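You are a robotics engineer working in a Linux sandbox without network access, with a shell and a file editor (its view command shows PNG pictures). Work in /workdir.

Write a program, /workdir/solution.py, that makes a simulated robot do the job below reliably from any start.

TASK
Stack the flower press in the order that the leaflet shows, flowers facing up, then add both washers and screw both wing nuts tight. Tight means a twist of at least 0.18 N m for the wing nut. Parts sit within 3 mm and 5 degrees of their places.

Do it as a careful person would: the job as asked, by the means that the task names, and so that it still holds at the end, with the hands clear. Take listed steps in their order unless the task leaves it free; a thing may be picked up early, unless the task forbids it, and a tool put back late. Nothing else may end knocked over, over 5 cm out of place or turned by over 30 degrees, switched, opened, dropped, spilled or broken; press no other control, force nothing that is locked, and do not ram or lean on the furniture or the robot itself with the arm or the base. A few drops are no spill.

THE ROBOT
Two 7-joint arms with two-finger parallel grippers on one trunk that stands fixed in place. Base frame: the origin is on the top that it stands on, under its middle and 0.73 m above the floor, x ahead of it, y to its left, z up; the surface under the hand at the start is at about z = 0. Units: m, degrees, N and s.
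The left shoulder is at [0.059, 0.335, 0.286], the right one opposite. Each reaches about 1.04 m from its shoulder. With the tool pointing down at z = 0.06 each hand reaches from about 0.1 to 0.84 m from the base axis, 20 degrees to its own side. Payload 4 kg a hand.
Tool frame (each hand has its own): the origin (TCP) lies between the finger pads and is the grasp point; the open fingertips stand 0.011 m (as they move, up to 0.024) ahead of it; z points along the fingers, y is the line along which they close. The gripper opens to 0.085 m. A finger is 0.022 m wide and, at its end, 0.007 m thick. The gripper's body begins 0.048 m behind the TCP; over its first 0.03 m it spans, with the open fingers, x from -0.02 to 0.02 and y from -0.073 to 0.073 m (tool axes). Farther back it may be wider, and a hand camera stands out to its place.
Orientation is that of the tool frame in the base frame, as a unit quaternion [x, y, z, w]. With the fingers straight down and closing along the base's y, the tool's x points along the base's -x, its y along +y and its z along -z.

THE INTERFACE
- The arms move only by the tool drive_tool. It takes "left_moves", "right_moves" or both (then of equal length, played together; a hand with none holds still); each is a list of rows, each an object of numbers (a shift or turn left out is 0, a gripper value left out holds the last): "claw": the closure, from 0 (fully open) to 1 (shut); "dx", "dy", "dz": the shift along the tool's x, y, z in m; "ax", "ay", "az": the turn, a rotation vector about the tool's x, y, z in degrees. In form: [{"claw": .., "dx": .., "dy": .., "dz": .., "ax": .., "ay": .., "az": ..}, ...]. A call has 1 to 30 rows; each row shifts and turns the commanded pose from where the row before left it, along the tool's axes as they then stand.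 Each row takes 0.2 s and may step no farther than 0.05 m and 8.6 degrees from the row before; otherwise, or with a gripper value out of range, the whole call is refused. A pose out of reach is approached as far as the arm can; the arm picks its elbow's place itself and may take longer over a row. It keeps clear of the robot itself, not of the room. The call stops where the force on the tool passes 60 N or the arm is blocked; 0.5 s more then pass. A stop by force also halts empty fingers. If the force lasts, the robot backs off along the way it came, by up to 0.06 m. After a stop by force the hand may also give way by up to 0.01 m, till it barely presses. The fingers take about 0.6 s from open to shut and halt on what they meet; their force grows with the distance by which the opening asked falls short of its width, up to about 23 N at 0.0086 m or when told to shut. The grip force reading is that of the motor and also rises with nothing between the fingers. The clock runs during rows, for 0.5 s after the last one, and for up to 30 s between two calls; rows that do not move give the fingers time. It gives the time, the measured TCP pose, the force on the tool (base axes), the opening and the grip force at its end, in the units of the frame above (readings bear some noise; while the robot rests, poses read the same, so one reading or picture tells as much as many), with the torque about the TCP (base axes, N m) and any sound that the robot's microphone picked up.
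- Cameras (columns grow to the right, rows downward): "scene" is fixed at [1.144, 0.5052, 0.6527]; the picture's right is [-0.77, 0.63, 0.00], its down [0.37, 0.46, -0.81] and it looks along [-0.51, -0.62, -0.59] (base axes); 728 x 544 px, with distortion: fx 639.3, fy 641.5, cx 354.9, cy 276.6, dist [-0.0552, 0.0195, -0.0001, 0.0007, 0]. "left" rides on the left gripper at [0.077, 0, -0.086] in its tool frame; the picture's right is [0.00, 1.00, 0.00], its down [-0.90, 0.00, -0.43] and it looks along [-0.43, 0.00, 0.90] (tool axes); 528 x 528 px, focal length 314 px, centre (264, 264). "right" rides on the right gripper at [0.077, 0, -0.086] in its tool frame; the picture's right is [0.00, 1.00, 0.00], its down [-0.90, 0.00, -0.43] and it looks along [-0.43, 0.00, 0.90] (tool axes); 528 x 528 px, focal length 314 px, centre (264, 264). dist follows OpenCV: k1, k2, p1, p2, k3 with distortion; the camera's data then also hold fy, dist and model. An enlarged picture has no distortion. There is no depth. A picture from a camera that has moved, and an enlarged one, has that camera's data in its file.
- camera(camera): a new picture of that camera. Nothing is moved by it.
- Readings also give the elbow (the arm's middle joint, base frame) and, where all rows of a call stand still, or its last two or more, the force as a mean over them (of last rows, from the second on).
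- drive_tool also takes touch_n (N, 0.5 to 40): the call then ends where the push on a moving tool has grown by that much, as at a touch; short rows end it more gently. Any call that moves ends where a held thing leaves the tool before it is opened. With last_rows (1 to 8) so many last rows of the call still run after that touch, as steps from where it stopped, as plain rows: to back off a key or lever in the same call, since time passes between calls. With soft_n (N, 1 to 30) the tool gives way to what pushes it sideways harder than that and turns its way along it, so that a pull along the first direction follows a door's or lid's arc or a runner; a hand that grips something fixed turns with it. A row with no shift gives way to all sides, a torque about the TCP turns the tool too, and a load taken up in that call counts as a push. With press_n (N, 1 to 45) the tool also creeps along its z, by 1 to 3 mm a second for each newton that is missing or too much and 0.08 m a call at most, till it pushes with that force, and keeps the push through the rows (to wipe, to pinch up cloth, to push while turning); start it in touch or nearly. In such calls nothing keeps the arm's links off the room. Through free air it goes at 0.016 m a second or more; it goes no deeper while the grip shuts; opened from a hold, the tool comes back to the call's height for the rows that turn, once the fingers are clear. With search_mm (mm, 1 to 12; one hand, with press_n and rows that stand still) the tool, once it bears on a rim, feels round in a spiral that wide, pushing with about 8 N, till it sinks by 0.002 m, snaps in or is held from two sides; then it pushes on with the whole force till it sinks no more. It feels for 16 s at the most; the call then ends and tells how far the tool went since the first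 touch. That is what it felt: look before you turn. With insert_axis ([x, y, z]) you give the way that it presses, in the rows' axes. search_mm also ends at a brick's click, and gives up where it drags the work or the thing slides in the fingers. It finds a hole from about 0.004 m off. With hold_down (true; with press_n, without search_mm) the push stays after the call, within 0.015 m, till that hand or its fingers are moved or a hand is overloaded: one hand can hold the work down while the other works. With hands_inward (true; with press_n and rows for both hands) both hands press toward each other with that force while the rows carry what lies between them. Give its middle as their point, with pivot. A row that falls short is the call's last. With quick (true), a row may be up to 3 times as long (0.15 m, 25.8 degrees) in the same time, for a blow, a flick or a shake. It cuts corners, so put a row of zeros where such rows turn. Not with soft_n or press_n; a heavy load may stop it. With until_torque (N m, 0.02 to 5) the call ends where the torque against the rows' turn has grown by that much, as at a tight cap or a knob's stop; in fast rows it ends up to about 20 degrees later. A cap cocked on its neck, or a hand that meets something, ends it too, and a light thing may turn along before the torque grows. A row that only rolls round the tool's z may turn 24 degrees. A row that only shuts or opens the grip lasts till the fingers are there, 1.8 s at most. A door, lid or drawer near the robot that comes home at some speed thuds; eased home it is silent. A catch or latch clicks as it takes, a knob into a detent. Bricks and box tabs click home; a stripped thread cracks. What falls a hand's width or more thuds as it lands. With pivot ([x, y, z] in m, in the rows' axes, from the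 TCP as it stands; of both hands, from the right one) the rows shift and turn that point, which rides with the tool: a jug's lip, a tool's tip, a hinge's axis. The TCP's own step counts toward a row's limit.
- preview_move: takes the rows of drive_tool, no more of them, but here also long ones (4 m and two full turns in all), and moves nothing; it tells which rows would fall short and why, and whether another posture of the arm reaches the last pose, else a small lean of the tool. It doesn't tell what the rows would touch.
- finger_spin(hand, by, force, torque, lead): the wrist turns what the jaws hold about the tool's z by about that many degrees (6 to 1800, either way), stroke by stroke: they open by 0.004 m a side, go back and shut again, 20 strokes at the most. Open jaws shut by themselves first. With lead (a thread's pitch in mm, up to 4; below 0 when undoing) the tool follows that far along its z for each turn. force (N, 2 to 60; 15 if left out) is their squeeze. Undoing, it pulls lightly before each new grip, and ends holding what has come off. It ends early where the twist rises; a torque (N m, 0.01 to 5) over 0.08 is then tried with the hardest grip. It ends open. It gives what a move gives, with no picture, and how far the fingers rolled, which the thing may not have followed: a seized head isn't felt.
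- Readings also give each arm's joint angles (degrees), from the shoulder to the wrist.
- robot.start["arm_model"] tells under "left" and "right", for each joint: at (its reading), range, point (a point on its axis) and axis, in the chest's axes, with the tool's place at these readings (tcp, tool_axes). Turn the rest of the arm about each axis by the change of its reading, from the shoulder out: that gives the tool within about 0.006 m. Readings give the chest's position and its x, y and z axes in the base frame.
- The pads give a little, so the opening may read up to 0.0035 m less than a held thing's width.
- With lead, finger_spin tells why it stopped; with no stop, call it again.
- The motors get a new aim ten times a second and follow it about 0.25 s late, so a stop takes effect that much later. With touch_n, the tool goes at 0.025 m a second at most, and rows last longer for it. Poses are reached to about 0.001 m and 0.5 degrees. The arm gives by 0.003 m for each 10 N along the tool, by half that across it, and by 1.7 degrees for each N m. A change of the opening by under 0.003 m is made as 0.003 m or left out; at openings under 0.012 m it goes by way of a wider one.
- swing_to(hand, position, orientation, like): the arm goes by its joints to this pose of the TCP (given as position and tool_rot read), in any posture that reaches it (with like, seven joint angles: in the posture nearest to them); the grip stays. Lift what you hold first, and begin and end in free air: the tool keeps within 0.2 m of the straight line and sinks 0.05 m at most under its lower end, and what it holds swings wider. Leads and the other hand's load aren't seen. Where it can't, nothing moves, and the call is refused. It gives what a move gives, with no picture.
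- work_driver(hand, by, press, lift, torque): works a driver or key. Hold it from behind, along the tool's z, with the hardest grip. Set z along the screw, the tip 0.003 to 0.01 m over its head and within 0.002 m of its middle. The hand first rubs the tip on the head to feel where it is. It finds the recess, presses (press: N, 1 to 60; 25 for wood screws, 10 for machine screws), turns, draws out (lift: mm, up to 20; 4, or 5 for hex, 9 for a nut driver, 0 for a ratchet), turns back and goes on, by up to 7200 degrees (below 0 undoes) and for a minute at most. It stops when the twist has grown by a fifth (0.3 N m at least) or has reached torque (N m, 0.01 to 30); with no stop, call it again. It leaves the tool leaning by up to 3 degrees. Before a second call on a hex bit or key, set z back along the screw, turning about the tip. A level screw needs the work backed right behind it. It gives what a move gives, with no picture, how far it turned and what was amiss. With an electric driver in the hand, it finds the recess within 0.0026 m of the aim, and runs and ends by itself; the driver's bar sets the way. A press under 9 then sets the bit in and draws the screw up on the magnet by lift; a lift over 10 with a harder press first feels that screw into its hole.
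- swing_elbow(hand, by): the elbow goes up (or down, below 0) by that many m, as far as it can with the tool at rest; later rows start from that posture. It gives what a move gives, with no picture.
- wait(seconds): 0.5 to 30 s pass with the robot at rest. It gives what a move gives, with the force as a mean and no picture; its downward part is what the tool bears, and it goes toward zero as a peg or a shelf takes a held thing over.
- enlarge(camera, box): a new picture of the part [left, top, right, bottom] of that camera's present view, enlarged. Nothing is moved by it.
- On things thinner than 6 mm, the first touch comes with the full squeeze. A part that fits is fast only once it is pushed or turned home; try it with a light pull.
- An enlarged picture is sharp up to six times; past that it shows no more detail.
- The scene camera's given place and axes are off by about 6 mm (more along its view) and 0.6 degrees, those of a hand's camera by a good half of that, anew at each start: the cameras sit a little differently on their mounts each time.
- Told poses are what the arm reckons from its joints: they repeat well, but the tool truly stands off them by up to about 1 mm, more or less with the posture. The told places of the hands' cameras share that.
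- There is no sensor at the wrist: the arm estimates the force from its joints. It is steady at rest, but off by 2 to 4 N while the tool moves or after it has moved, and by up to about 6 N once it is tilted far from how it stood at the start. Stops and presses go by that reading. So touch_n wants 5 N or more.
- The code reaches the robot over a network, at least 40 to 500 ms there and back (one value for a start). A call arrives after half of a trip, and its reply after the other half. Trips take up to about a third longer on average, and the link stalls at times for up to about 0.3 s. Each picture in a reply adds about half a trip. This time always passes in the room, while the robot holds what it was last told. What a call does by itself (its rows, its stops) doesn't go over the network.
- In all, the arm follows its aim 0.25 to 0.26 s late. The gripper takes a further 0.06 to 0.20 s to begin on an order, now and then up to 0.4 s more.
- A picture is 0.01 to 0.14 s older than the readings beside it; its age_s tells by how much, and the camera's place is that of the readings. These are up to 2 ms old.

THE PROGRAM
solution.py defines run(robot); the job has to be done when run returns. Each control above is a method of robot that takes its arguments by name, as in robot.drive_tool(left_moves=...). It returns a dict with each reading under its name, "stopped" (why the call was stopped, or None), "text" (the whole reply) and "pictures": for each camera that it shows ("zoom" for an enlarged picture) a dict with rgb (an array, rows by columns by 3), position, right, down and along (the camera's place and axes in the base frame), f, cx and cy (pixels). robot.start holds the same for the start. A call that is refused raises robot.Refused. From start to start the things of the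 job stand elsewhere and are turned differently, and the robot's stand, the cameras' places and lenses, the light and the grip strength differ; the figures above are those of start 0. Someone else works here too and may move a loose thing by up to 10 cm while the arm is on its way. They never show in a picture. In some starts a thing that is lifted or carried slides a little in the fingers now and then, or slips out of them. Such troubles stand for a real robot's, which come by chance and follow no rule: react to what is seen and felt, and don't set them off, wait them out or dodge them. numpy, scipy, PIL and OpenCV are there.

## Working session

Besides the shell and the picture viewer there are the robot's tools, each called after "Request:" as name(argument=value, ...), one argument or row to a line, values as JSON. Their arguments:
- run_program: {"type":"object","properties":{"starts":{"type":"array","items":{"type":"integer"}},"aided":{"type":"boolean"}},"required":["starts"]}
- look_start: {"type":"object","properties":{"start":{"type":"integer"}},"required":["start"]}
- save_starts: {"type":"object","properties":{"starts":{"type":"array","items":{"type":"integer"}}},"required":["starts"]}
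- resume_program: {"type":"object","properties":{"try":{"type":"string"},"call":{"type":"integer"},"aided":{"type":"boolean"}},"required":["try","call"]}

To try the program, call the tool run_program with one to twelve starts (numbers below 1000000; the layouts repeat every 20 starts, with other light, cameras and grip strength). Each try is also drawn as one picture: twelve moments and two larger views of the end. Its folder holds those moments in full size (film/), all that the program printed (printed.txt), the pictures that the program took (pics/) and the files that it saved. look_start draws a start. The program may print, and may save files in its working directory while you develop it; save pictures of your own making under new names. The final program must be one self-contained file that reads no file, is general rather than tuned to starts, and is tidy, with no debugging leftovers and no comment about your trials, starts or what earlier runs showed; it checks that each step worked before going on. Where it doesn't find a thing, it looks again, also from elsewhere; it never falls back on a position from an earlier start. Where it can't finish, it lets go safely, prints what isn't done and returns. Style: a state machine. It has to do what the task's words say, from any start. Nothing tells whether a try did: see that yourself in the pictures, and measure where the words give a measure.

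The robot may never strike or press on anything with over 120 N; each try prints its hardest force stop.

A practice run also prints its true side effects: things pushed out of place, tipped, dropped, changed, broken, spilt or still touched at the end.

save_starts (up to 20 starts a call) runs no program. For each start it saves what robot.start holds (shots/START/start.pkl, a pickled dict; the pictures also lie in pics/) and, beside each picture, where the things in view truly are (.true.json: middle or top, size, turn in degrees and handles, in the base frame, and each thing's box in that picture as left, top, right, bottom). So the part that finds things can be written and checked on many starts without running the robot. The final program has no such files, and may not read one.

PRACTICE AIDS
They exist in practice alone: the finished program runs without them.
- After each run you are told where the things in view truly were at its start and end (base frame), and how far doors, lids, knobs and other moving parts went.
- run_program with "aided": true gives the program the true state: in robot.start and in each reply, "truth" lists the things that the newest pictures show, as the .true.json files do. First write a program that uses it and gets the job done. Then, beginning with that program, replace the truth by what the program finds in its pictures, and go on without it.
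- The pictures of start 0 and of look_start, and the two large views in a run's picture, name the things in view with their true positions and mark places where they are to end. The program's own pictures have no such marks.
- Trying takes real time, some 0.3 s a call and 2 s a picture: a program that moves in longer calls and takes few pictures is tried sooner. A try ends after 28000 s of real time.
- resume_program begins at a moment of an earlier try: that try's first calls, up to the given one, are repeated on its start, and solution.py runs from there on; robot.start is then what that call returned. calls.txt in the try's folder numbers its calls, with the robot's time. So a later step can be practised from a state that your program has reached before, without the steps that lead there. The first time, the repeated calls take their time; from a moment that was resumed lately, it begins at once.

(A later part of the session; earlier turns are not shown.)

```bash
cd /workdir && sed -n 1600,2050p solution.py
```

```text
        self.arm = plan.arm
        for other in self.arms:
            if self.room.holder is None and (other is not self.arm or other.is_twisted()):
                other.park()
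        self.arm.travel(plan.poses[0], None if self.arm.load else plan.opening)
        return plan

    def look_over(self, spot):
        """A picture of the ground around a spot."""
        across, middle, plans = bearing(self.room.board[:3, 1]), self.room.board[:3, 3], []
        for arm, turn, lean, pull in itertools.product(self.arms, range(0, 360, 30), (0, 12, 25), (0, 0.25, 0.5)):
            pose = pose_with((0, 0, 0.25), at_height(spot + pull * (middle - spot), BOARD_Z), across + turn, lean)
            plans.append(Plan(arm, [pose], FULL_OPENING, abs(wrap(turn, 180)) / 200 + lean / 100 + 2 * pull))
        return self.go(self.choose(plans)).arm.look()

    # -- keeping track of the parts

    def in_stock(self):
        return [part for part in self.loose if part.kind == self.wanted]

    def cover_of(self, plate):
        return next((other for other in self.loose
                     if other is not plate and other.kind == plate.under and plate.overlap(other, 0.004)[0] > 0), None)

    def stack_overlap(self, plate):
        return plate.overlap(Part("base", self.room.press), 0.01)[0]

    def plates_in(self, view, spot, size):
        """Loose plates; after setbacks they are sought at more heights and farther from the board."""
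        levels = (0.018, 0.027) + ((0.011, 0.04, 0.055, 0.07, 0.085) if self.setbacks else ())
        reach = 0.12 if self.setbacks > 1 else 0.04
        return [plate for plate in measure_plates(view, spot, size, levels, self.room.board)
                if plate.kind != "base" and not (plate.kind == self.stacked[-1] and self.stack_overlap(plate) > 0.7)
                and plate.centre[2] > -0.008 and board_margin(self.room.board, plate.centre) > -reach]

    def small_parts_in(self, view, spot, size):
        """Loose washers or nuts, whichever are wanted: on the board, else on the lid, and last on the table."""
        nut_finder = partial(find_nuts, least_brass=FAINT_BRASS if self.vain_searches % 2 else CLEAR_BRASS)
        finder, z = (nut_finder, BOARD_Z) if self.wanted == "nut" else (find_washers, RAIL_Z)
        beside_press = view.without(*self.room.press_bodies())
        found = finder(beside_press, *board_region(self.room.board, at_height(spot, z), size, -0.004))
        if self.setbacks:
            on_lid = finder(view, self.room.on_press(self.room.stack_top), PLATE_SIZE)
            bolts = [bolt_top(self.room.press, end) for end in (1, -1)]
            found += [part for part in on_lid if min(gap(part.centre, bolt) for bolt in bolts) > 0.011]
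        if self.vain_searches > 1 and not self.worth_a_look(found):
            found = finder(beside_press, *board_region(self.room.board, at_height(spot, z), size, 0.2))
        return found

    def worth_a_look(self, parts):
        return [part for part in parts if all(gap(part.centre, lead) > 0.02 for lead in self.false_leads)]

    def take_stock(self, view, spot, size):
        """Note the loose parts of the sort now wanted that a picture shows around a spot."""
        found = self.worth_a_look((self.plates_in if self.wanted in KIT else self.small_parts_in)(view, spot, size))
        for part in found:
            part.view = view
        self.loose = found + [old for old in self.loose
                              if not any(new.kind == old.kind and gap(new.centre, old.centre) < 0.02 for new in found)]
        return found

    def approach(self, plan, tolerance):
        """Go over a part and look at it again; gives it as it lies now, or None if it is no longer there."""
        old = self.go(plan).part
        self.loose.remove(old)
        for part in self.take_stock(self.arm.look(), old.centre, 0.26):
            if part.kind == old.kind and gap(part.centre, old.centre) < tolerance:
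                return part
        if any(gap(old.centre, miss) < 0.02 for miss in self.misses):
            self.false_leads.append(old.centre)
        self.mishap = old.centre
        self.misses.append(old.centre)
        if len(self.misses) % 3 == 0:
            raise Setback(f"the {old.kind} is not where it was seen")
        return None

    def dismiss(self, part):
        """What did not stand a close look is passed over until a search finds nothing else."""
        self.loose.remove(part)
        self.false_leads.append(part.centre)
        return self.next_step

    def ground_around(self, part):
        """How much room there is at points beside a part, as a function."""
        if part.view is None:
            return self.room.to_press
        ground = Ground(part.view.without(part.corners(0.002), *self.room.press_bodies()), self.room.board)
        return lambda points: np.minimum(ground.clearance(points), self.room.to_press(points) - 0.003)

    def pick_up(self, part, least, most):
        self.arm.grasp(part, least, most)
        self.loose.remove(part)
        self.arm.lift()

    def update_load(self, zoom, frame, support):
        """Note how a small part sits in the hand. A picture tells little of height, so what was known counts too."""
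        load = self.arm.load
        if support < 0.6:
            raise Setback(f"the {load.part.kind} cannot be made out in the hand")
        known, seen = (zoom.tool @ load.frame)[2, 3], frame[2, 3]
        frame = zoom.settle(frame, (known + seen) / 2, 0.0 if self.setbacks % 2 else 0.001)
        load.frame = invert(zoom.tool) @ frame

    def sight_press(self, view):
        """Update the press's place from the plate that is on top of it; False if the picture does not show that."""
        known = self.room.board if self.room.press is None else self.room.press
        slack = 0.013 if self.arm.mount is None or "lid" in self.stacked else 0.004
        tops = [plate for plate in measure_plates(view, known[:3, 3], 0.45, [self.room.stack_top], self.room.board)
                if plate.kind == self.stacked[-1] and abs(plate.centre[2] - self.room.stack_top) < slack]
        if tops:
            top, yaw = min(tops, key=lambda plate: gap(plate.centre, known[:3, 3])), bearing(known[:3, 0])
            self.room.press = level_frame(at_height(top.centre, BOARD_Z), yaw + wrap(top.yaw - yaw, 180))
        return bool(tops)

    def sight_bolts(self, view):
        """Update the press's place from both bolts; gives the sightings (view, end, pixel)."""
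        sightings, tops = [], []
        if self.arm.mount is None:
            radius, scales, slack = 0.022, (0.93, 0.98, 1.03, 1.08), 0.015
        else:
            radius, scales, slack = 0.01, (1.0,), 0.0025
        for end in (1, -1):
            guess = bolt_top(self.room.press, end)
            zoom = self.arm.look_closely(guess, radius + 0.006)
            tops.append(find_bolt(zoom, guess, radius, scales) if view.sees(guess)[0] else None)
            if tops[-1] is None:
                raise Setback("the bolts are not in sight")
            sightings.append((zoom, end, zoom.project(tops[-1])))
        if abs(gap(*tops) - 2 * HOLE_X) > slack:
            raise Setback("what was seen are not the two bolts")
        self.room.press = press_between(tops)
        return sightings

    def sight_bolt(self, zoom):
        """Update the place of the bolt now worked on; False if the picture does not show its top."""
        top = find_bolt(zoom, self.bolt, 0.009)
        if top is not None:
            self.room.press = translated(self.room.press, top - self.bolt)
        return top is not None

    # -- states: getting ready

    def next_step(self):
        if not self.steps:
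            return self.find_workplace
        if self.press_is_astray() and self.straightenings < MOST_STRAIGHTENINGS and not self.press_in_doubt:
            return self.straighten_press
        if self.done == len(self.steps):
            return self.finish
        if self.to_calibrate or self.press_in_doubt:
            return self.locate_press
        if self.wanted == "nut" and self.end in self.nut_heights:
            return self.revisit_press
        if not self.in_stock():
            return self.search
        return {"washer": self.take_washer, "nut": self.take_nut}.get(self.wanted, self.take_plate)

    def find_workplace(self):
        """Find the board and the leaflet from the fixed camera or, failing that, from a raised hand."""
        for arm in self.arms:
            arm.park(swing=True)
        self.room.board = None
        if self.setbacks % 3 == 2:
            self.arm.travel(np.array([0.5, 0.1 * self.arm.outward, 0.4, 0.0, 15.0]))
            self.overview = self.arm.look()
        else:
            self.overview = View(self.robot.camera(camera="scene")["pictures"]["scene"])
        self.room.board = find_board(self.overview)
        self.room.leaflet = find_leaflet(self.overview, self.room.board)
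        if self.setbacks % 3 == 1:
            corners = apply(leaflet_sheet(self.room.leaflet), rectangle_outline(LEAFLET_SIZE)[0])
            zoom = self.robot.enlarge(camera="scene", box=box_around(self.overview, corners, 0.02))["pictures"]["zoom"]
            self.plan_steps(read_order(View(zoom), self.room.leaflet))
            return self.next_step
        return self.read_leaflet

    def read_leaflet(self):
        """Read the leaflet from close by, and correct by its place what was found from afar."""
        leaflet = self.room.leaflet
        target, facing = apply(leaflet_sheet(leaflet), leaflet_cell(2)), bearing(-leaflet[:3, 1])
        plans = []
        for arm, distance, turn, lean in itertools.product(self.arms, (0.31, 0.35), (0, 15, -15), (0, -10, -20, -30)):
            pose = pose_with(apply(arm.camera_in_tool, distance * UP), target, facing + turn, lean)
            plans.append(Plan(arm, [pose], FULL_OPENING, abs(turn) / 100 + abs(lean + 5) / 100))
        view = self.go(self.choose(plans)).arm.look()
        leaflet, support = fit_leaflet(view, leaflet, (0.03, 0.03, 0.004, 0.005, 0.005, 0.03),
                                       (0.04, 0.025, 0.012, 0.004))
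        if support < 0.7:
            raise Setback("the leaflet is not in sight")
        order = read_order(view, leaflet)
        seen, _ = fit_leaflet(self.overview, self.room.leaflet, (0.03, 0.03, 0.03, 0.012, 0.012, 0.012), (0.005, 0.003))
        self.overview.mount = invert(self.overview.told) @ leaflet @ invert(seen) @ self.overview.frame
        self.room.board, self.room.leaflet = find_board(self.overview), leaflet
        self.plan_steps(order)
        return self.next_step

    def plan_steps(self, order):
        self.steps = [(kind, 0) for kind in order] + [("washer", 1), ("washer", -1), ("nut", 1), ("nut", -1)]

    def locate_press(self):
        """Find the press from above; a plate that has fallen across it is taken off first."""
        spot = (self.room.board if self.room.press is None else self.room.press)[:3, 3]
        view = self.look_over(spot)
        found = self.sight_press(view)
        if self.room.press is not None:
            self.take_stock(view, spot, 0.5)
            covered = self.wanted in KIT and any(self.stack_overlap(plate) > 0 for plate in self.in_stock())
            if covered and not self.to_calibrate:
                return self.take_plate
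        if not found:
            raise Setback("the press is not in sight")
        self.press_in_doubt = False
        return self.calibrate if self.to_calibrate else self.revisit_press if self.setbacks else self.next_step

    def calibrate(self):
        """Find where a hand's camera sits by looking at the bolts from several sides."""
        arm = self.arm if self.arm in self.to_calibrate else self.to_calibrate[0]
        centre, along = self.room.press[:3, 3], bearing(self.room.press[:3, 0])
        plans = []
        for turn, depth in zip((0, 90, 180, 270), 2 * (0.11, 0.07)):
            plans.append(self.best([Plan(arm, press_viewpoints(centre, along + turn + slack, lean, [0.0], [depth]),
                                         FULL_OPENING, abs(lean) / 100 + abs(slack) / 400)
                                    for slack in (0, 25, -25) for lean in LEANS], 0.0)[0])
        plans = sorted(filter(None, plans), key=lambda plan: arm.posture(plan.poses[0])[0][6])
        if len(plans) >= 2 and self.setbacks < MOST_SETBACKS - 3:
            sightings = []
            for plan in plans[::1 if arm.read("joint angles")[6] < 0 else -1]:
                sightings += self.sight_bolts(self.go(plan).arm.look())
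            mount, press, miss = fit_mount(sightings, self.room.press)
            if miss > 0.001:
                raise Setback("the sightings of the bolts do not agree")
            arm.mount, self.room.press = mount, press
        self.to_calibrate.remove(arm)
        return self.calibrate if self.to_calibrate else self.next_step

    def search(self):
        """Look over the board, part by part, until the wanted part is found."""
        aside = (0.0, 0.0, -0.13, 0.1)[self.setbacks % 4]
        mishap, self.mishap = self.mishap, None
        for look in range(0 if mishap is not None and board_margin(self.room.board, mishap) > -0.1 else 1, 4):
            if look:
                self.search_places.append(self.search_places.pop(0))
            spot = apply(self.room.board, (self.search_places[0] * (1 + 3 * abs(aside)), aside, 0)) if look else mishap
            self.take_stock(self.look_over(spot), spot, 0.5)
            if self.in_stock():
                return self.next_step
        self.false_leads.clear()
        self.vain_searches += 1
        lid = next((part for part in self.loose if part.kind == "lid"), None)
        if lid is None or self.setbacks % 3:
            raise Setback(f"no {self.wanted} is in sight")
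        self.loose.append(Part(self.wanted, translated(lid.frame, -THICKNESS["lid"] * UP), under="lid"))
        return self.take_plate

    # -- states: the plates

    def stack_goals(self, kind):
        """Where a plate goes on the press, as (frame, cost); the prints are all to point one way."""
        top = self.room.stack_top + THICKNESS[kind]
        either_way = kind == "spacer" or not set(self.stacked) & set(FLOWERS)
        return [(self.room.on_press(top), 0.0), (self.room.on_press(top, 180.0), 0.0 if either_way else 2.0)]

    def rail_goals(self, kind):
        """Free places on the rails, as (frame, cost); best are those from which the press is easily reached."""
        goals = []
        for place in self.vacated:
            plate = Part(kind, translated(place, THICKNESS[kind] * UP))
            if not any(other.kind in KIT and plate.overlap(other, 0.02)[0] > 0 for other in self.loose):
                for turn in (0.0, 180.0):
                    turned = Part(kind, plate.frame @ level_frame(0 * UP, turn))
                    goals.append((turned.frame, min(0.7 - self.best(self.stacking_plans(turned))[1], 6.0)))
        return goals

    def carrying_plans(self, plate, goals, then):
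        floor = self.room.floor_under(plate.centre)
        for arm, side, lean in itertools.product(self.arms, (0, 180), LEANS):
            grip = plate_grip(plate, floor, plate.yaw + side, lean)
            for goal, cost in goals:
                laid = pose_for(invert(tool_frame(grip)) @ plate.frame, goal)
                yield Plan(arm, [over(grip), grip, moved(laid, 0.005 * UP), raised(laid, CARRY_Z)], PLATE_OPENING,
                           cost + abs(lean) / 60 + 0.1 * (lean < 0), plate, then)

    def stacking_plans(self, plate):
        """A plate that lies on or against the press goes before others of its kind."""
        for plan in self.carrying_plans(plate, self.stack_goals(plate.kind), self.thread_plate):
            if plan.arm.mount is not None:
                viewpoints = press_viewpoints(self.room.press[:3, 3], *plan.poses[2][3:])
                plan.poses.append(viewpoints[plan.arm.ease(viewpoints, PLATE_OPENING).argmax()])
                plan.cost += 0.5 * max(1.7 - plate.score, 0.0) + abs(plate.frame[2, 1])
                plan.cost -= 5.0 * (self.stack_overlap(plate) > 0)
                yield plan

    def take_plate(self):
        """Take the next plate, or first one that lies on it; one that is far from the press is laid nearer."""
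        plans = [plan for plate in self.in_stock() if not self.cover_of(plate) for plan in self.stacking_plans(plate)]
        if self.best(plans)[1] < -1.0:
            for plate in self.in_stock():
                plate = self.cover_of(plate) or plate
                goals = [(goal, cost + 1.0) for goal, cost in self.rail_goals(plate.kind)]
                plans += self.carrying_plans(plate, goals, self.put_down)
        plan = self.choose(plans)
        plate = self.approach(plan, 0.015)
        if plate is None or self.cover_of(plate) or abs(wrap(plate.yaw - plan.part.yaw, 180)) > 15:
            return self.next_step
        arm, floor, room_at = self.arm, self.room.floor_under(plate.centre), self.ground_around(plate)
        azimuth, lean = plan.poses[1][3] + wrap(plate.yaw - plan.poses[1][3], 180), plan.poses[1][4]
        grips = [plate_grip(plate, floor, azimuth, lean, offset) for offset in (0.0, 0.012, -0.012, 0.024, -0.024)]
        clear = [grip for grip in grips if room_at(finger_prints(grip, PLATE_OPENING, PLATE_SIZE[1])).min() > 0.001]
        grip = clear[0] if clear else plate_grip(plate, floor, azimuth, lean, overhang=0.0)
        arm.move(moved(grip, 0.022 * UP))
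        if not arm.move(grip, touch_n=6):
            arm.move(moved(arm.pose, 0.0035 * UP))
        if abs(plate.centre[2] - THICKNESS[plate.kind] - RAIL_Z) < 0.002 and tilt_of(plate.frame) < 2.5:
            self.vacated.append(level_frame(at_height(plate.centre, RAIL_Z), plate.yaw))
        self.pick_up(plate, PLATE_SIZE[1] - 0.004, PLATE_SIZE[1] + 0.003)
        return plan.then

    def miss_at_hole(self):
        """How far the bolt under the camera stands off its hole in the held plate, if it can be seen through it."""
        arm, eye = self.arm, (self.arm.frame @ self.arm.camera_in_tool)[:3, 3]
        hole = min(apply(arm.frame @ arm.load.frame, HOLES - THICKNESS[self.wanted] * UP), key=partial(gap, eye))
        zoom = arm.look_closely(hole, 0.008)
        top, score = seek(zoom, ring_outline(BOLT_FLAT_RADIUS), at_height(hole, BOLT_TOP_Z), 0.002, 0.0001)
        return at_height(top - hole, 0.0) * (score > 0.55 and gap(hole, eye) < 0.05)

    def thread_plate(self):
        """Measure the bolts and the plate in the hand from one place, then lower the plate over the bolts.

        A plate that is held so askew that it would jam on them is laid down flat first.
        """
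        arm, load, room = self.arm, self.arm.load, self.room
        thickness, spread = THICKNESS[self.wanted], (0.006, 0.002, 0.004, 0.03, 0.1, 0.03)
        plans = []
        for goal, cost in self.stack_goals(self.wanted):
            laid = pose_for(load.frame, goal)
            plans += [Plan(arm, [viewpoint, moved(laid, 0.005 * UP), raised(laid, CARRY_Z)], PLATE_OPENING, cost)
                      for viewpoint in press_viewpoints(room.press[:3, 3], *laid[3:])]
        view = self.go(self.choose(plans)).arm.look()
        self.sight_bolts(view)
        frame = find_held_plate(view, view.tool @ load.frame, spread)
        holes = [hole for hole in apply(frame, HOLES) if view.sees(hole)[0]]
        frame, support = fit_plate(view, frame, spread, [arm.look_closely(hole, 0.012) for hole in holes])
        if support < 0.7:
            raise Setback(f"the {self.wanted} cannot be made out in the hand")
        load.frame = invert(view.tool) @ frame
        if thickness * abs(frame[2, 1]) > 0.0011:
            return self.put_down
        turn = 0.0 if frame[:3, 0] @ room.press[:3, 0] > 0 else 180.0
        above = pose_for(load.frame, room.on_press(BOLT_TOP_Z + thickness + 0.002, turn))
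        aim, free = arm.close_in(above), False
        for attempt in range(2):
            miss = self.miss_at_hole()
            if attempt or np.linalg.norm(miss) > 0.0004:
                above, aim = moved(above, miss), moved(aim, miss)
                arm.play(arm.rows_to(moved(aim, 0.003 * UP), aim))
            free = arm.move(moved(aim, -0.007 * UP), touch_n=12) and arm.pose[2] < aim[2] - 0.0048
            if free:
                break
        view = arm.look()
        frame, _ = fit_plate(view, view.tool @ load.frame, spread)
        load.frame = invert(view.tool) @ frame
        if not free or apply(frame, HOLES - thickness * UP)[:, 2].max() > BOLT_TOP_Z - 0.0018:
            raise Setback(f"the {self.wanted} did not go over the bolts")
        tips = lowest_fingertip(above, PLATE_SIZE[1])
        arm.move(moved(above, (room.stack_top + 0.001 - min(tips, BOLT_TOP_Z + 0.001)) * UP), touch_n=6)
        arm.release(PLATE_OPENING, CARRY_Z + 0.012)
        return self.check_stack

    def check_stack(self):
        """Tell from the top of the stack whether the next plate is on it."""
        view, room = self.arm.look(), self.room
        for kind, z in ((self.wanted, room.stack_top + THICKNESS[self.wanted]), (self.stacked[-1], room.stack_top)):
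            frame, support = fit_plate(view, room.on_press(z), (0.003, 0.003, 0.005, 0.03, 0.05, 0.03))
            seen, turn = name_plate(view, frame, board_colour_in(view, room.board))
            misfit = max(tilt_of(frame) / 2.5, np.linalg.norm((frame - room.on_press(z))[:3, 3]) / 0.004)
            allowed = min(1.0 + 0.2 * self.setbacks, 2.0) if kind == self.wanted else 2.0
            if seen != kind or support < 0.6 or misfit > allowed:
                continue
            if kind != self.wanted:
                return self.search
            if kind in FLOWERS and not set(self.stacked) & set(FLOWERS):
                room.press = room.on_press(BOARD_Z, turn)
            if kind == "lid":
                self.press_home = room.press
            return self.step_done()
        self.setbacks += 1
        return self.locate_press

    # -- states: the washers

    def washer_plans(self, washer):
        """Ways to lift a washer, or to draw one that lies bare to where there is room for that."""
        floor, room_at, width = self.room.floor_under(washer.centre), self.ground_around(washer), 2 * WASHER_RADIUS
        grips, bare = washer_grips(washer, floor), lies_bare(washer, floor)
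        for arm, lean in itertools.product(self.arms, {lean for _, lean in grips}):
            at_bolt = self.best([Plan(arm, bolt_poses(self.bolt, 0.019 * UP, azimuth, lean), WASHER_OPENING)
                                 for azimuth in range(0, 360, 30)], 0.05)[0]
            for grip in [grip for grip, level in grips if level == lean and arm.mount is not None]:
                by_corners = grip[4] in CORNER_LEANS
                stance = pinch(washer.centre, 0.0, width, grip[3]) if by_corners else grip
                prints, on_rail = finger_prints(stance, WASHER_OPENING, width), by_corners and not bare
                room = np.where(floor > BOARD_Z, 1.0, (self.room.to_press if on_rail else room_at)(prints))
                cost = abs(lean - by_corners * CORNER_LEANS[0]) / 60 + 3.0 * on_rail + 5.0 * (at_bolt is None)
                cost += 2.0 * (room < 0.001).any() + 4 * np.maximum(1 - room / 0.008, 0).mean() - washer.score
                yield Plan(arm, [over(grip), grip], WASHER_OPENING, cost, washer, self.lift_washer)
        if not bare or floor != BOARD_Z:
            return
        for arm, way, turn in itertools.product(self.arms, range(0, 360, 15), (90, -90)):
            track = washer.centre + np.outer(np.linspace(0.004, 0.004 + DRAG_LENGTH, 4), heading(way))
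            grip = pinch(track[0], 0.0, 0.0, way + turn)
            room = np.minimum(room_at(track), board_margin(self.room.board, track))
            cost = 1.5 + 60 * np.maximum(np.linspace(0.013, 0.03, 4) - room, 0).sum()
            yield Plan(arm, [over(grip), grip], 0.0, cost - washer.score, washer, self.drag_washer)

    def take_washer(self):
        """Measure a washer from close by and again from over its grip, then bring the fingers down."""
        plans = [plan for part in self.in_stock() for plan in self.washer_plans(part)]
        washer = self.approach(self.choose(plans), 0.015)
        if washer is None:
            return self.next_step
        zooms, floor = [], self.room.floor_under(washer.centre)
        for _ in range(2):
            zooms.insert(0, self.arm.look_closely(washer.centre, 0.02))
            washer.frame, support = measure_washer(zooms, washer.centre, floor)
            if support < 0.6:
                return self.dismiss(washer)
            plan = self.go(self.choose(self.washer_plans(washer)))
        arm, grip = self.arm, plan.poses[1]
        aim, by_corners = arm.close_in(moved(grip, 0.008 * UP), (0.012, 0.0)), grip[4] in CORNER_LEANS
        if not arm.move(moved(aim, -(0.014 if by_corners else 0.008) * UP), touch_n=6):
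            if arm.pose[2] > grip[2] + 0.005:
                raise Setback("the fingers met something beside the washer")
            arm.move(moved(arm.pose, (-0.003 if by_corners else 0.001) * UP))
        slope = np.arcsin(washer.frame[:3, 2] @ heading(grip[3]))
        washer.frame = level_frame(washer.centre, grip[3]) @ nudge([0, 0, 0, 0, slope, 0])
        self.loose.sort(key=lambda part: part is not washer)
        return plan.then

    def drag_washer(self):
        """Draw the washer along under the shut fingertips, to the side on which they bear on it."""
        arm, washer, across = self.arm, self.loose[0], self.arm.frame[:3, 1]
        shift = at_height(across, 0.0) * np.copysign(DRAG_LENGTH, (arm.pose[:3] - washer.centre) @ across)
        arm.move(moved(pose_of(arm.aim), shift), stride=0.006)
        arm.release(0.0, CARRY_Z)
        washer.frame = translated(washer.frame, shift)
        return self.take_washer

    def lift_washer(self):
        self.pick_up(self.loose[0], 2 * WASHER_RADIUS - 0.004, 2 * WASHER_RADIUS + 0.0015)
        return self.thread_washer
```

```bash
cd /workdir && sed -n 2050,2500p solution.py
```

```text
    def thread_washer(self):
        """Measure the bolt and the washer in the hand from one place, then lower the washer over the bolt."""
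        arm, load = self.arm, self.arm.load
        plans = [Plan(arm, bolt_poses(self.bolt, load.frame[:3, 3], azimuth, lean_to_level(load.frame) + slack),
                      WASHER_OPENING, abs(slack) / 20)
                 for azimuth in arm.pose[3] + np.arange(0, 360, 15) for slack in (0, 10, -10)]
        viewpoint = self.go(self.choose(plans)).poses[0]
        zoom = arm.look_closely([self.bolt, apply(arm.frame, load.frame[:3, 3])], 0.014)
        if not self.sight_bolt(zoom):
            raise Setback("the bolt is not in sight")
        self.update_load(zoom, *find_held_washer(zoom, load.frame))
        lean = viewpoint[4] + np.clip(lean_to_level(load.frame) - viewpoint[4], -15, 15)
        above = pose_with(load.frame[:3, 3], self.bolt + (WASHER_THICKNESS + 0.002) * UP, viewpoint[3], lean)
        aim = arm.close_in(above, (0.008, 0.004, 0.0))
        depth = np.clip(lowest_fingertip(arm.pose, 2 * WASHER_RADIUS) - self.room.stack_top - 0.0005, 0.006, 0.009)
        if not arm.move(moved(aim, -depth * UP), touch_n=6) and arm.pose[2] > aim[2] - 0.005:
            arm.wriggle()
            arm.move(raised(pose_of(arm.aim), aim[2] - depth), touch_n=6)
        held = apply(arm.frame, load.frame[:3, 3])
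        zoom = arm.look_closely(held, 0.016)
        self.sight_bolt(zoom)
        frame, support = find_held_washer(zoom, load.frame)
        miss = gap(zoom.at_level(frame[:3, 3], held[2]), self.bolt)
        if support < 0.6 or miss > 0.0025 or held[2] > BOLT_TOP_Z:
            raise Setback("the washer did not go over the bolt")
        arm.release(WASHER_OPENING, CARRY_Z)
        arm.move(viewpoint)
        return self.check_washer

    def check_washer(self):
        zoom = self.arm.look_closely(self.bolt - 0.005 * UP, 0.02)
        if not self.sight_bolt(zoom):
            self.setbacks += 1
            return self.locate_press
        place, score = seek(zoom, ring_outline(WASHER_RADIUS), at_height(self.bolt, self.seat), 0.004, 0.00015)
        if score > 0.5 and gap(place, self.bolt) < 0.002:
            return self.step_done()
        self.setbacks += 1
        return self.search

    # -- states: the wing nuts

    def stroke_plans(self, arm, azimuths, sweeps=(180.0,)):
        """Ways to turn the nut on the bolt: the poses are one above it, then those of a stroke."""
        if arm.mount is None or arm is self.room.holder:
            return
        place = at_height(self.bolt, self.seat + 0.0025)
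        for azimuth, sweep in itertools.product(azimuths, sweeps):
            turns = np.arange(0.0, sweep + 1, STROKE_STEP)
            poses = [pinch(place, 0.0, 2 * HUB_RADIUS, azimuth - turn) for turn in turns]
            wrist = np.abs(arm.posture(np.array(poses))[0][:, 6] - 15).max()
            cost = (180 - sweep) / 60 + max(wrist - 95, 0) / 150
            yield Plan(arm, [raised(poses[0], NUT_VIEW_Z), *poses], NUT_OPENING, cost)

    def go_over_nut(self):
        plans = [plan for arm in self.arms for plan in self.stroke_plans(arm, range(0, 360, 20), (180.0, 90.0))]
        self.go(self.choose(plans))

    def nut_plans(self, nut):
        """Ways to lift a nut that stands, to stand up one that lies, or to move one to where there is room for that."""
        floor, room_at, corners = self.room.floor_under(nut.centre), self.ground_around(nut), nut.corners()
        standing, raised_wing = tilt_of(nut.frame) < 15, nut.frame[:3, 0] * np.copysign(1.0, nut.frame[2, 0])
        footward = bearing(-nut.frame[:3, 2]) + np.copysign(WEDGE_SKEW, np.cross(raised_wing, nut.frame[:3, 2])[2])
        landing = nut.centre + np.outer((0.008, 0.018, 0.026), heading(footward))
        landing_room = min(room_at(landing).min(), board_margin(self.room.board, landing).min() - 0.008)
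        room_to_stand = floor == BOARD_Z and landing_room > 0.008

        def plan(arm, grip, opening, width, cost, then):
            tight = room_at(finger_prints(grip, opening, width)) < 0.002
            cost += 2.5 * tight.any() + 4 * tight.mean() - nut.score
            return Plan(arm, [over(grip), grip], opening, cost, nut, then)

        for arm in self.arms:
            can_screw = self.best(self.stroke_plans(arm, range(0, 360, 20)), 0.0)[0] is not None
            for turn in (0, 180):
                if standing and can_screw:
                    grip = pinch(at_height(nut.centre, floor + 0.003), 0.0, 2 * HUB_RADIUS, nut.yaw + turn)
                    yield plan(arm, grip, HUB_OPENING, 2 * HUB_RADIUS, 0.0, self.lift_nut)
                elif not standing and room_to_stand:
                    place = at_height(apply(nut.frame, WING_TIP * UP) + 0.007 * heading(footward), floor + 0.0012)
                    grip = pinch(place, 0.0, 2 * WING_RADIUS, footward + turn)
                    yield plan(arm, grip, NUT_OPENING, 2 * HUB_RADIUS, 0.0 if can_screw else 0.3, self.stand_nut)
            for turn, lean in itertools.product(range(0, 360, 15), (0, 15, -15)):
                extent = (corners - nut.centre) @ heading(nut.yaw + turn + 90)
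                place = at_height(nut.centre + heading(nut.yaw + turn + 90) * (extent.min() + extent.max()) / 2, 0.0)
                grip = pinch(place, floor + 0.001, np.ptp(extent), nut.yaw + turn, lean)
                cost = 1.2 + 0.5 * abs(np.sin(np.radians(2 * turn))) + abs(lean) / 50
                yield plan(arm, grip, np.ptp(extent) + 0.009, np.ptp(extent), cost, self.shift_nut)

    def take_nut(self):
        """Measure a loose nut from close by and bring the open fingers down beside it."""
        nut = self.approach(self.choose([plan for part in self.in_stock() for plan in self.nut_plans(part)]), 0.035)
        if nut is None:
            return self.next_step
        arm, floor = self.arm, self.room.floor_under(nut.centre)
        frame, support = measure_nut(arm.look_closely(nut.centre, 0.03), at_height(nut.centre, floor))
        if support < 0.6:
            return self.dismiss(nut)
        nut.frame = frame
        plan = self.choose(self.nut_plans(nut))
        if plan.arm is not arm:
            return self.take_nut
        grip = self.go(plan).poses[1]
        aim = arm.close_in(moved(grip, 0.02 * UP), (0.006, 0.0))
        if not arm.move(moved(aim, -0.02 * UP), touch_n=5):
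            if arm.pose[2] > grip[2] + 0.004:
                raise Setback("the fingers met something beside the nut")
            arm.move(moved(arm.pose, 0.001 * UP))
        self.loose.sort(key=lambda part: part is not nut)
        return plan.then

    def stand_nut(self):
        """Fingers that close slowly and a little askew on the wings of a lying nut wedge it up onto its hub."""
        arm, grip = self.arm, pose_of(self.arm.aim)
        arm.play(arm.rows_open(0.034, 0.030, 0.026, 0.022, 0.018))
        arm.move(moved(grip, 0.005 * UP))
        arm.play(arm.rows_open(0.0))
        arm.play(arm.rows_open(0.017))
        arm.release(NUT_OPENING, CARRY_Z)
        return self.take_nut

    def shift_nut(self):
        self.pick_up(self.loose[0], 0.002, 2 * WING_RADIUS + 0.003)
        return self.put_down

    def lift_nut(self):
        self.pick_up(self.loose[0], *HUB_WIDTHS)
        return self.start_nut

    def start_nut(self):
        """Set the nut on the bolt and turn it half a turn about its own axis under a light push."""
        arm, load, self.turned = self.arm, self.arm.load, 0.0
        plans = list(self.stroke_plans(arm, range(0, 360, 10)))
        for plan in plans:
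            plan.poses[0] = bolt_poses(self.bolt, load.frame[:3, 3], plan.poses[0][3], 0.0)[0] + (0, 0, 0.006, 0, 0)
        azimuth = self.go(self.choose(plans)).poses[0][3]
        if not self.sight_bolt(arm.look_closely(self.bolt, 0.014)):
            raise Setback("the bolt is not in sight")
        zoom = arm.look_closely(nut_middle(arm.frame @ load.frame), 0.02)
        self.update_load(zoom, *find_held_nut(zoom, load.frame))
        if abs(lean_to_level(load.frame)) > 5 or abs(load.frame[0, 3]) > 0.006:
            return self.put_down
        foot = load.frame[:3, 3]
        aim = arm.close_in(pose_with(foot, self.bolt + 0.002 * UP, azimuth), (0.008, 0.004, 0.0))
        arm.move(moved(aim, -0.01 * UP), touch_n=5)
        place = at_height(apply(tool_frame(aim), foot), apply(arm.frame, foot)[2])
        if place[2] > BOLT_TOP_Z - 0.001:
            raise Setback("the nut did not go onto the bolt")
        arm.play(arm.rows_to(*[pose_with(foot, place - 0.004 * UP, azimuth - turn) for turn in range(0, 181, 30)]))
        arm.load = None
        self.leave_nut(raised(aim, NUT_VIEW_Z))
        return self.screw_nut

    def leave_nut(self, start):
        """Take the push off the nut, open, and turn back to where the stroke began."""
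        arm = self.arm
        turned = (start[3] - pose_of(arm.aim)[3] + 45) % 360 - 45
        rows = arm.rows_relax() + arm.rows_open(NUT_OPENING)
        arm.play(rows + arm.rows_to(raised(pose_of(arm.aim), start[2])) + arm.rows_roll(-turned))

    def grip_hub(self, pose):
        self.arm.play(self.arm.rows_to(pose) + self.arm.rows_open(0.0))
        if not HUB_WIDTHS[0] < self.arm.opening < HUB_WIDTHS[1]:
            raise Setback("the fingers missed the nut's hub")

    def sight_nut_on_bolt(self):
        """The frame of the nut on the bolt now worked on, or None if it is not seen from three sides."""
        arm, tried, nut = self.arm, [], None
        while nut is None and len(tried) < 3:
            if tried:
                poses = [np.array([*at_height(self.bolt, NUT_VIEW_Z), azimuth, 0.0])
                         for azimuth in range(0, 360, 15) if np.abs(wrap(np.array(tried) - azimuth)).min() > 40]
                self.go(self.choose([Plan(arm, [pose], NUT_OPENING) for pose in poses]))
            tried.append(arm.pose[3])
            nut = find_nut_on_bolt(arm.look_closely(self.bolt, 0.03), self.bolt, self.seat)
        if nut is not None:
            self.room.press = translated(self.room.press, at_height(nut[:3, 3] - self.bolt, 0.0))
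            self.room.post_radius, self.room.post_top = WING_RADIUS, self.seat + NUT_HEIGHT
            self.nut_heights[self.end] = nut[2, 3] - self.seat
        return nut

    def nut_on_bolt(self):
        nut = self.sight_nut_on_bolt()
        if nut is None:
            raise Setback("the nut is not in sight")
        return nut

    def wings_to_press(self, nut):
        return bearing(nut[:3, 0]) - bearing(self.room.press[:3, 0])

    def plan_stroke(self, nut):
        """Go over the nut with the fingers either side of its wings; gives the poses of the stroke from there."""
        wings = bearing(nut[:3, 0])
        plans = self.stroke_plans(self.arm, (wings, wings + 180), (180.0, 135.0, 90.0, 45.0))
        return self.go(self.choose(plans)).poses[1:]

    def screw_nut(self):
        """Look at the nut: one that is as it was when tight is done, one that stands high is run down by a few strokes.

        The hand pushes down as it turns, so that the nut catches the thread and the press stays put.
        """
        arm, nut = self.arm, self.sight_nut_on_bolt()
        if nut is None:
            if self.nut_heights.get(self.end, np.inf) < CAUGHT_HEIGHT:
                self.press_in_doubt = True
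                raise Setback("the nut is not in sight")
            self.nut_heights.pop(self.end, None)
            self.setbacks += 1
            return self.search if self.sight_bolt(arm.look_closely(self.bolt, 0.014)) else self.locate_press
        if self.end in self.tight_at:
            eased = wrap(self.wings_to_press(nut) - self.tight_at[self.end], 180)
            return self.step_done() if -10 < eased < EASED_BY else self.hold_press
        height = self.nut_heights[self.end]
        free_turn = min(360 * (height - LOW_HEIGHT) / THREAD_PITCH, FREE_TURN - self.turned)
        free_strokes = 4 if height > CAUGHT_HEIGHT else min(int(free_turn / 180), 4)
        if free_strokes < 1:
            return self.check_press
        poses = self.plan_stroke(nut)
        sweep = poses[0][3] - poses[-1][3]
        for _ in range(free_strokes if sweep > 179 else 1):
            self.grip_hub(poses[0])
            self.turned += sweep
            arm.play(arm.rows_advance(0.008 if height > CAUGHT_HEIGHT else 0.004) + arm.rows_roll(sweep))
            self.leave_nut(poses[0])
        arm.move(raised(poses[0], NUT_VIEW_Z))
        return self.screw_nut

    def holding_plans(self):
        """Ways for a slanted hand to press on the far half of the lid that leave the other room for strokes."""
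        room = self.room
        places = apply(room.on_press(room.stack_top), HOLDING_SPOTS * self.end)
        far_nut = at_height(bolt_top(room.press, -self.end), room.post_top)
        for holder, turner in itertools.permutations(self.arms):
            turns = np.array([plan.poses[1] for plan in self.stroke_plans(turner, range(0, 360, 15), [0.0])])
            if not len(turns):
                continue
            ease, bodies = turner.ease(turns, NUT_OPENING), turner.body(turns, NUT_OPENING)
            poses = np.array([pinch(place, room.stack_top, 0.0, azimuth, lean)
                              for place, azimuth, lean in itertools.product(places, range(0, 360, 15), HOLDING_LEANS)])
            for pose in poses[holder.ease(poses, 0.0) > -0.3]:
                finger = apply(tool_frame(pose), np.outer(np.linspace(-0.02, 0.024, 12), UP)) - far_nut
                to_far_nut = np.maximum(np.hypot(*finger.T[:2]) - WING_RADIUS, finger[:, 2]).min()
                free = np.minimum(ease, elbow_room(bodies, holder.body(pose[None], 0.0)))
                widest = np.min([np.roll(free, k) for k in range(16)], axis=0).max()
                if to_far_nut > 0.015:
                    cost = 1.0 - min(widest, 1.0) + 2.0 * max(0.4 - widest, 0.0) + 3.0 * (widest < 0)
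                    cost += 1.5 * self.holds_tried.count((holder, pose[3]))
                    yield Plan(holder, [raised(pose, CARRY_Z + 0.015), pose], 0.0, cost)

    def resight_press(self):
        if not self.sight_press(self.look_over(self.room.press[:3, 3])):
            self.press_in_doubt = True
            raise Setback("the press is not in sight")

    def check_press(self):
        """See where the strokes have left the press, which may have swung round the bolt."""
        bolt = self.bolt
        self.resight_press()
        if gap(bolt, self.bolt) > HOLE_X:
            self.room.press = self.room.on_press(BOARD_Z, 180.0)
        if self.press_is_astray() and self.straightenings < MOST_STRAIGHTENINGS:
            return self.straighten_press
        return self.hold_press

    def hold_press(self):
        """The press would turn along with a seated nut, so one hand holds it down while the other works."""
        pose = self.go(self.choose(self.holding_plans())).poses[1]
        holder = self.arm
        self.holds_tried.append((holder, pose[3]))
        holder.move(moved(pose, 0.008 * UP))
        self.room.holder, tare = holder, np.array(holder.read("ft_force"))
        self.go_over_nut()
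        self.plan_stroke(self.nut_on_bolt())
        if not holder.move(moved(pose, -0.008 * UP), touch_n=6):
            holder.bear_down(HOLDING_FORCE, tare)
        if abs(holder.pose[2] - pose[2]) > 0.005 or holder.read("ft_force")[2] - tare[2] < HOLDING_FORCE - 8:
            raise Setback("the fingers did not come down on the lid")
        return self.tighten_nut

    def check_hold(self):
        holder = self.room.holder
        if self.arm.reading[f"{holder.side}_ft_force"][2] < holder.read("ft_force")[2] - HOLDING_FORCE / 2:
            raise Setback("the press is no longer held")

    def let_go_of_press(self):
        if self.room.holder is not None:
            self.arm.park()
            self.arm, self.room.holder = self.room.holder, None
            self.arm.release(0.0, CARRY_Z + 0.015)

    def tighten_nut(self):
        """Give the nut one stroke in steps, which get small once its hub slips between the fingers.

        A tight nut stands still and its wings prise the fingers apart. That takes 0.4 N m or more,
        well over the 0.18 N m asked for, and it also limits the twist.
        """
        arm, holder, (step, small_step) = self.arm, self.room.holder, TIGHTENING_STEPS
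        poses, tight = self.plan_stroke(self.nut_on_bolt()), False
        self.grip_hub(poses[0])
        width, tare, sweep = arm.opening, arm.read("torque")[2], poses[0][3] - poses[-1][3]
        while sweep > 1 and not tight:
            arm.play(arm.rows_roll(min(step, sweep)))
            sweep -= step
            self.check_hold()
            if abs(arm.opening - width) > 0.0002:
                step = small_step
            tight = arm.opening > TIGHT_OPENING or arm.read("torque")[2] - tare > TIGHT_TWIST
        if not tight:
            self.leave_nut(raised(poses[0], NUT_VIEW_Z))
            return self.tighten_nut
        arm.play(arm.rows_roll(-small_step))
        arm.play(arm.rows_relax() + arm.rows_open(NUT_OPENING))
        holder.play(holder.rows_relax() + holder.rows_to(moved(holder.pose, 0.008 * UP)))
        arm.rise(NUT_VIEW_Z)
        return self.check_nut

    def check_nut(self):
        """Note how the tight nut stands. Work on one nut can ease the other, so both come up again."""
        nut = self.nut_on_bolt()
        if nut[2, 3] > self.seat + 0.0015:
            raise Setback("the nut is not down on its washer")
        self.let_go_of_press()
        self.resight_press()
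        self.tight_at[self.end] = self.wings_to_press(nut)
        if self.done < MOST_STEPS:
            self.steps[self.done + 1:] = [("nut", -self.end), ("nut", self.end)]
        then = self.step_done()
        return self.straighten_press if len(self.tight_at) == 2 and self.press_is_astray(FINAL_DRIFT) else then

    # -- states: setting things right

    def ground_goals(self, nut):
        """Places with room all round for a nut, as (frame, cost)."""
        spots = at_height(nut.centre, BOARD_Z) + box_corners(*2 * [np.arange(-0.16, 0.17, 0.01)], [0.0])
        room = np.minimum(self.ground_around(nut)(spots), board_margin(self.room.board, spots) - 0.01)
        room = np.minimum(room, self.room.to_press(spots) - 0.02)
        seen = np.all([nut.view.sees(spots + 0.025 * heading(angle)) for angle in (0, 90, 180, 270)], axis=0)
        from_press = np.linalg.norm(spots - self.room.press[:3, 3], axis=1)
        costs = 60 * np.maximum(0.042 - room, 0) + 2 * from_press + 1.0 * ~seen
        lifted = translated(nut.frame, -at_height(nut.centre, self.room.floor_under(nut.centre)))
        return [(level_frame(spots[k], turn) @ lifted, costs[k])
                for k in np.argsort(costs)[:60:3] for turn in range(0, 360, 45)]

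    def put_down(self):
        """Lay down what the hand holds: a plate on free rails, a nut on bare board, a washer where it was."""
        arm, load = self.arm, self.arm.load
        kind, opening = load.part.kind, arm.opening_to_let_go
        goals = self.ground_goals(load.part) if kind == "nut" else self.rail_goals(kind) if kind in KIT else []
        plans = []
        for goal, cost in [*goals, (load.part.frame, 8.0)]:
            pose = pose_for(load.frame, goal)
            plans.append(Plan(arm, [raised(pose, max(pose[2] + 0.02, CARRY_Z)), pose], opening, cost, Part(kind, goal)))
        plan = self.go(self.choose(plans))
        arm.move(moved(plan.poses[1], 0.012 * UP))
        arm.move(moved(plan.poses[1], -0.003 * UP), touch_n=5)
        arm.release(opening, CARRY_Z)
        self.loose.append(plan.part)
        return self.next_step

    def press_is_astray(self, allowed=WORKING_DRIFT):
        """Whether the press has shifted or turned by more than is allowed since the lid went on."""
        if self.press_home is None:
            return False
        drift = invert(self.press_home) @ self.room.press
        return np.linalg.norm(drift[:3, 3]) > allowed[0] or abs(bearing(drift[:3, 0])) > allowed[1]

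    def straighten_press(self):
        """Take the lid by its long edges and slide the press back to where it stood."""
        room, lid = self.room, Part("lid", self.room.on_press(self.room.stack_top))
        home, plans = self.press_home @ invert(room.press) @ lid.frame, []
        self.straightenings += 1
        for arm, side, lean in itertools.product(self.arms, (0, 180), LEANS):
            grip = plate_grip(lid, BOARD_Z, lid.yaw + side, lean, overhang=-0.005)
            goal = pose_for(invert(tool_frame(grip)) @ lid.frame, home)
            plans.append(Plan(arm, [over(grip), grip, goal, over(goal)], PLATE_OPENING, abs(lean) / 60))
        _, grip, goal, above = self.go(self.choose(plans)).poses
        arm = self.arm
        arm.move(moved(grip, 0.022 * UP))
        if not arm.move(grip, touch_n=6):
            raise Setback("the fingers met something beside the lid")
        arm.play(arm.rows_open(0.0))
        if abs(arm.opening - PLATE_SIZE[1]) > 0.004:
            raise Setback("the fingers missed the lid")
        arm.move(goal, stride=0.005, touch_n=20)
        arm.release(PLATE_OPENING, above[2])
        room.press = self.press_home
        self.resight_press()
        if self.press_is_astray():
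            raise Setback("the press is not back in its place")
        return self.next_step

    def revisit_press(self):
        """Go to where the present step's place on the press can be checked."""
        if self.wanted == "nut":
            self.go_over_nut()
            return self.screw_nut
        if self.wanted == "washer":
            poses = [bolt_poses(self.bolt, 0.02 * UP, azimuth, lean)[0]
                     for azimuth in range(0, 360, 30) for lean in LEANS]
        else:
            middle, along = at_height(self.room.press[:3, 3], BOLT_TOP_Z), bearing(self.room.press[:3, 0])
            poses = [pose_with((0.02, 0.0, 0.085), middle, along + turn, lean)
                     for turn in range(0, 360, 45) for lean in LEANS]
        self.go(self.choose([Plan(arm, [pose], FULL_OPENING, abs(pose[4]) / 60)
                             for arm in self.arms if arm.mount is not None for pose in poses]))
        return self.check_washer if self.wanted == "washer" else self.check_stack

    def recover(self):
        """After a setback: try again with what the hand holds or lay it down; with an empty hand, look afresh."""
        arm = self.arm
        if arm.load is not None:
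            arm.rise()
            kind = arm.load.part.kind
            by_the_wings = kind == "nut" and arm.opening > HUB_WIDTHS[1]
            if kind != self.wanted or arm.mount is None or self.setbacks % 3 == 0 or by_the_wings:
                self.press_in_doubt = True
                return self.put_down
            return {"washer": self.thread_washer, "nut": self.start_nut}.get(kind, self.thread_plate)
        self.mishap = arm.pose[:3]
        arm.release(arm.opening_to_let_go, CARRY_Z)
        self.press_in_doubt |= self.room.holder is not None
        self.let_go_of_press()
        if self.to_calibrate or self.press_in_doubt or self.done == len(self.steps):
            return self.next_step
        return self.revisit_press

    def finish(self):
        """Leave the hands empty and clear, and say what is not done."""
        tidying = [self.put_down] if self.arm.load else []
        tidying += [lambda: self.arm.release(self.arm.opening_to_let_go, CARRY_Z), self.let_go_of_press]
        tidying += [arm.park for arm in self.arms]
        for tidy in tidying:
            try:
                tidy()
            except (Setback, self.robot.Refused) as setback:
                print(f"Setback: {setback}.")
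        if not self.steps:
            print("Not done: the leaflet could not be read, so nothing is assembled.")
        elif self.done < len(self.steps):
            print("Not done:", ", ".join(f"tighten nut {1 + (end < 0)}" if kind == "nut" else f"add {kind}"
                                         for kind, end in dict.fromkeys(self.steps[self.done:])))
        else:
            print("The press is stacked and both wing nuts are tight.")


def run(robot):
    Job(robot).run()
```

```bash
cd /workdir && cmp solution.py final_v3.py && python3 -c "import solution; print('ok')" && ls runs | tail -8
```

```text
ok
053_start2010
053_start2012
053_start2016
053_start2018
054_start2001
054_start2002
054_start2018
054_start2019
```

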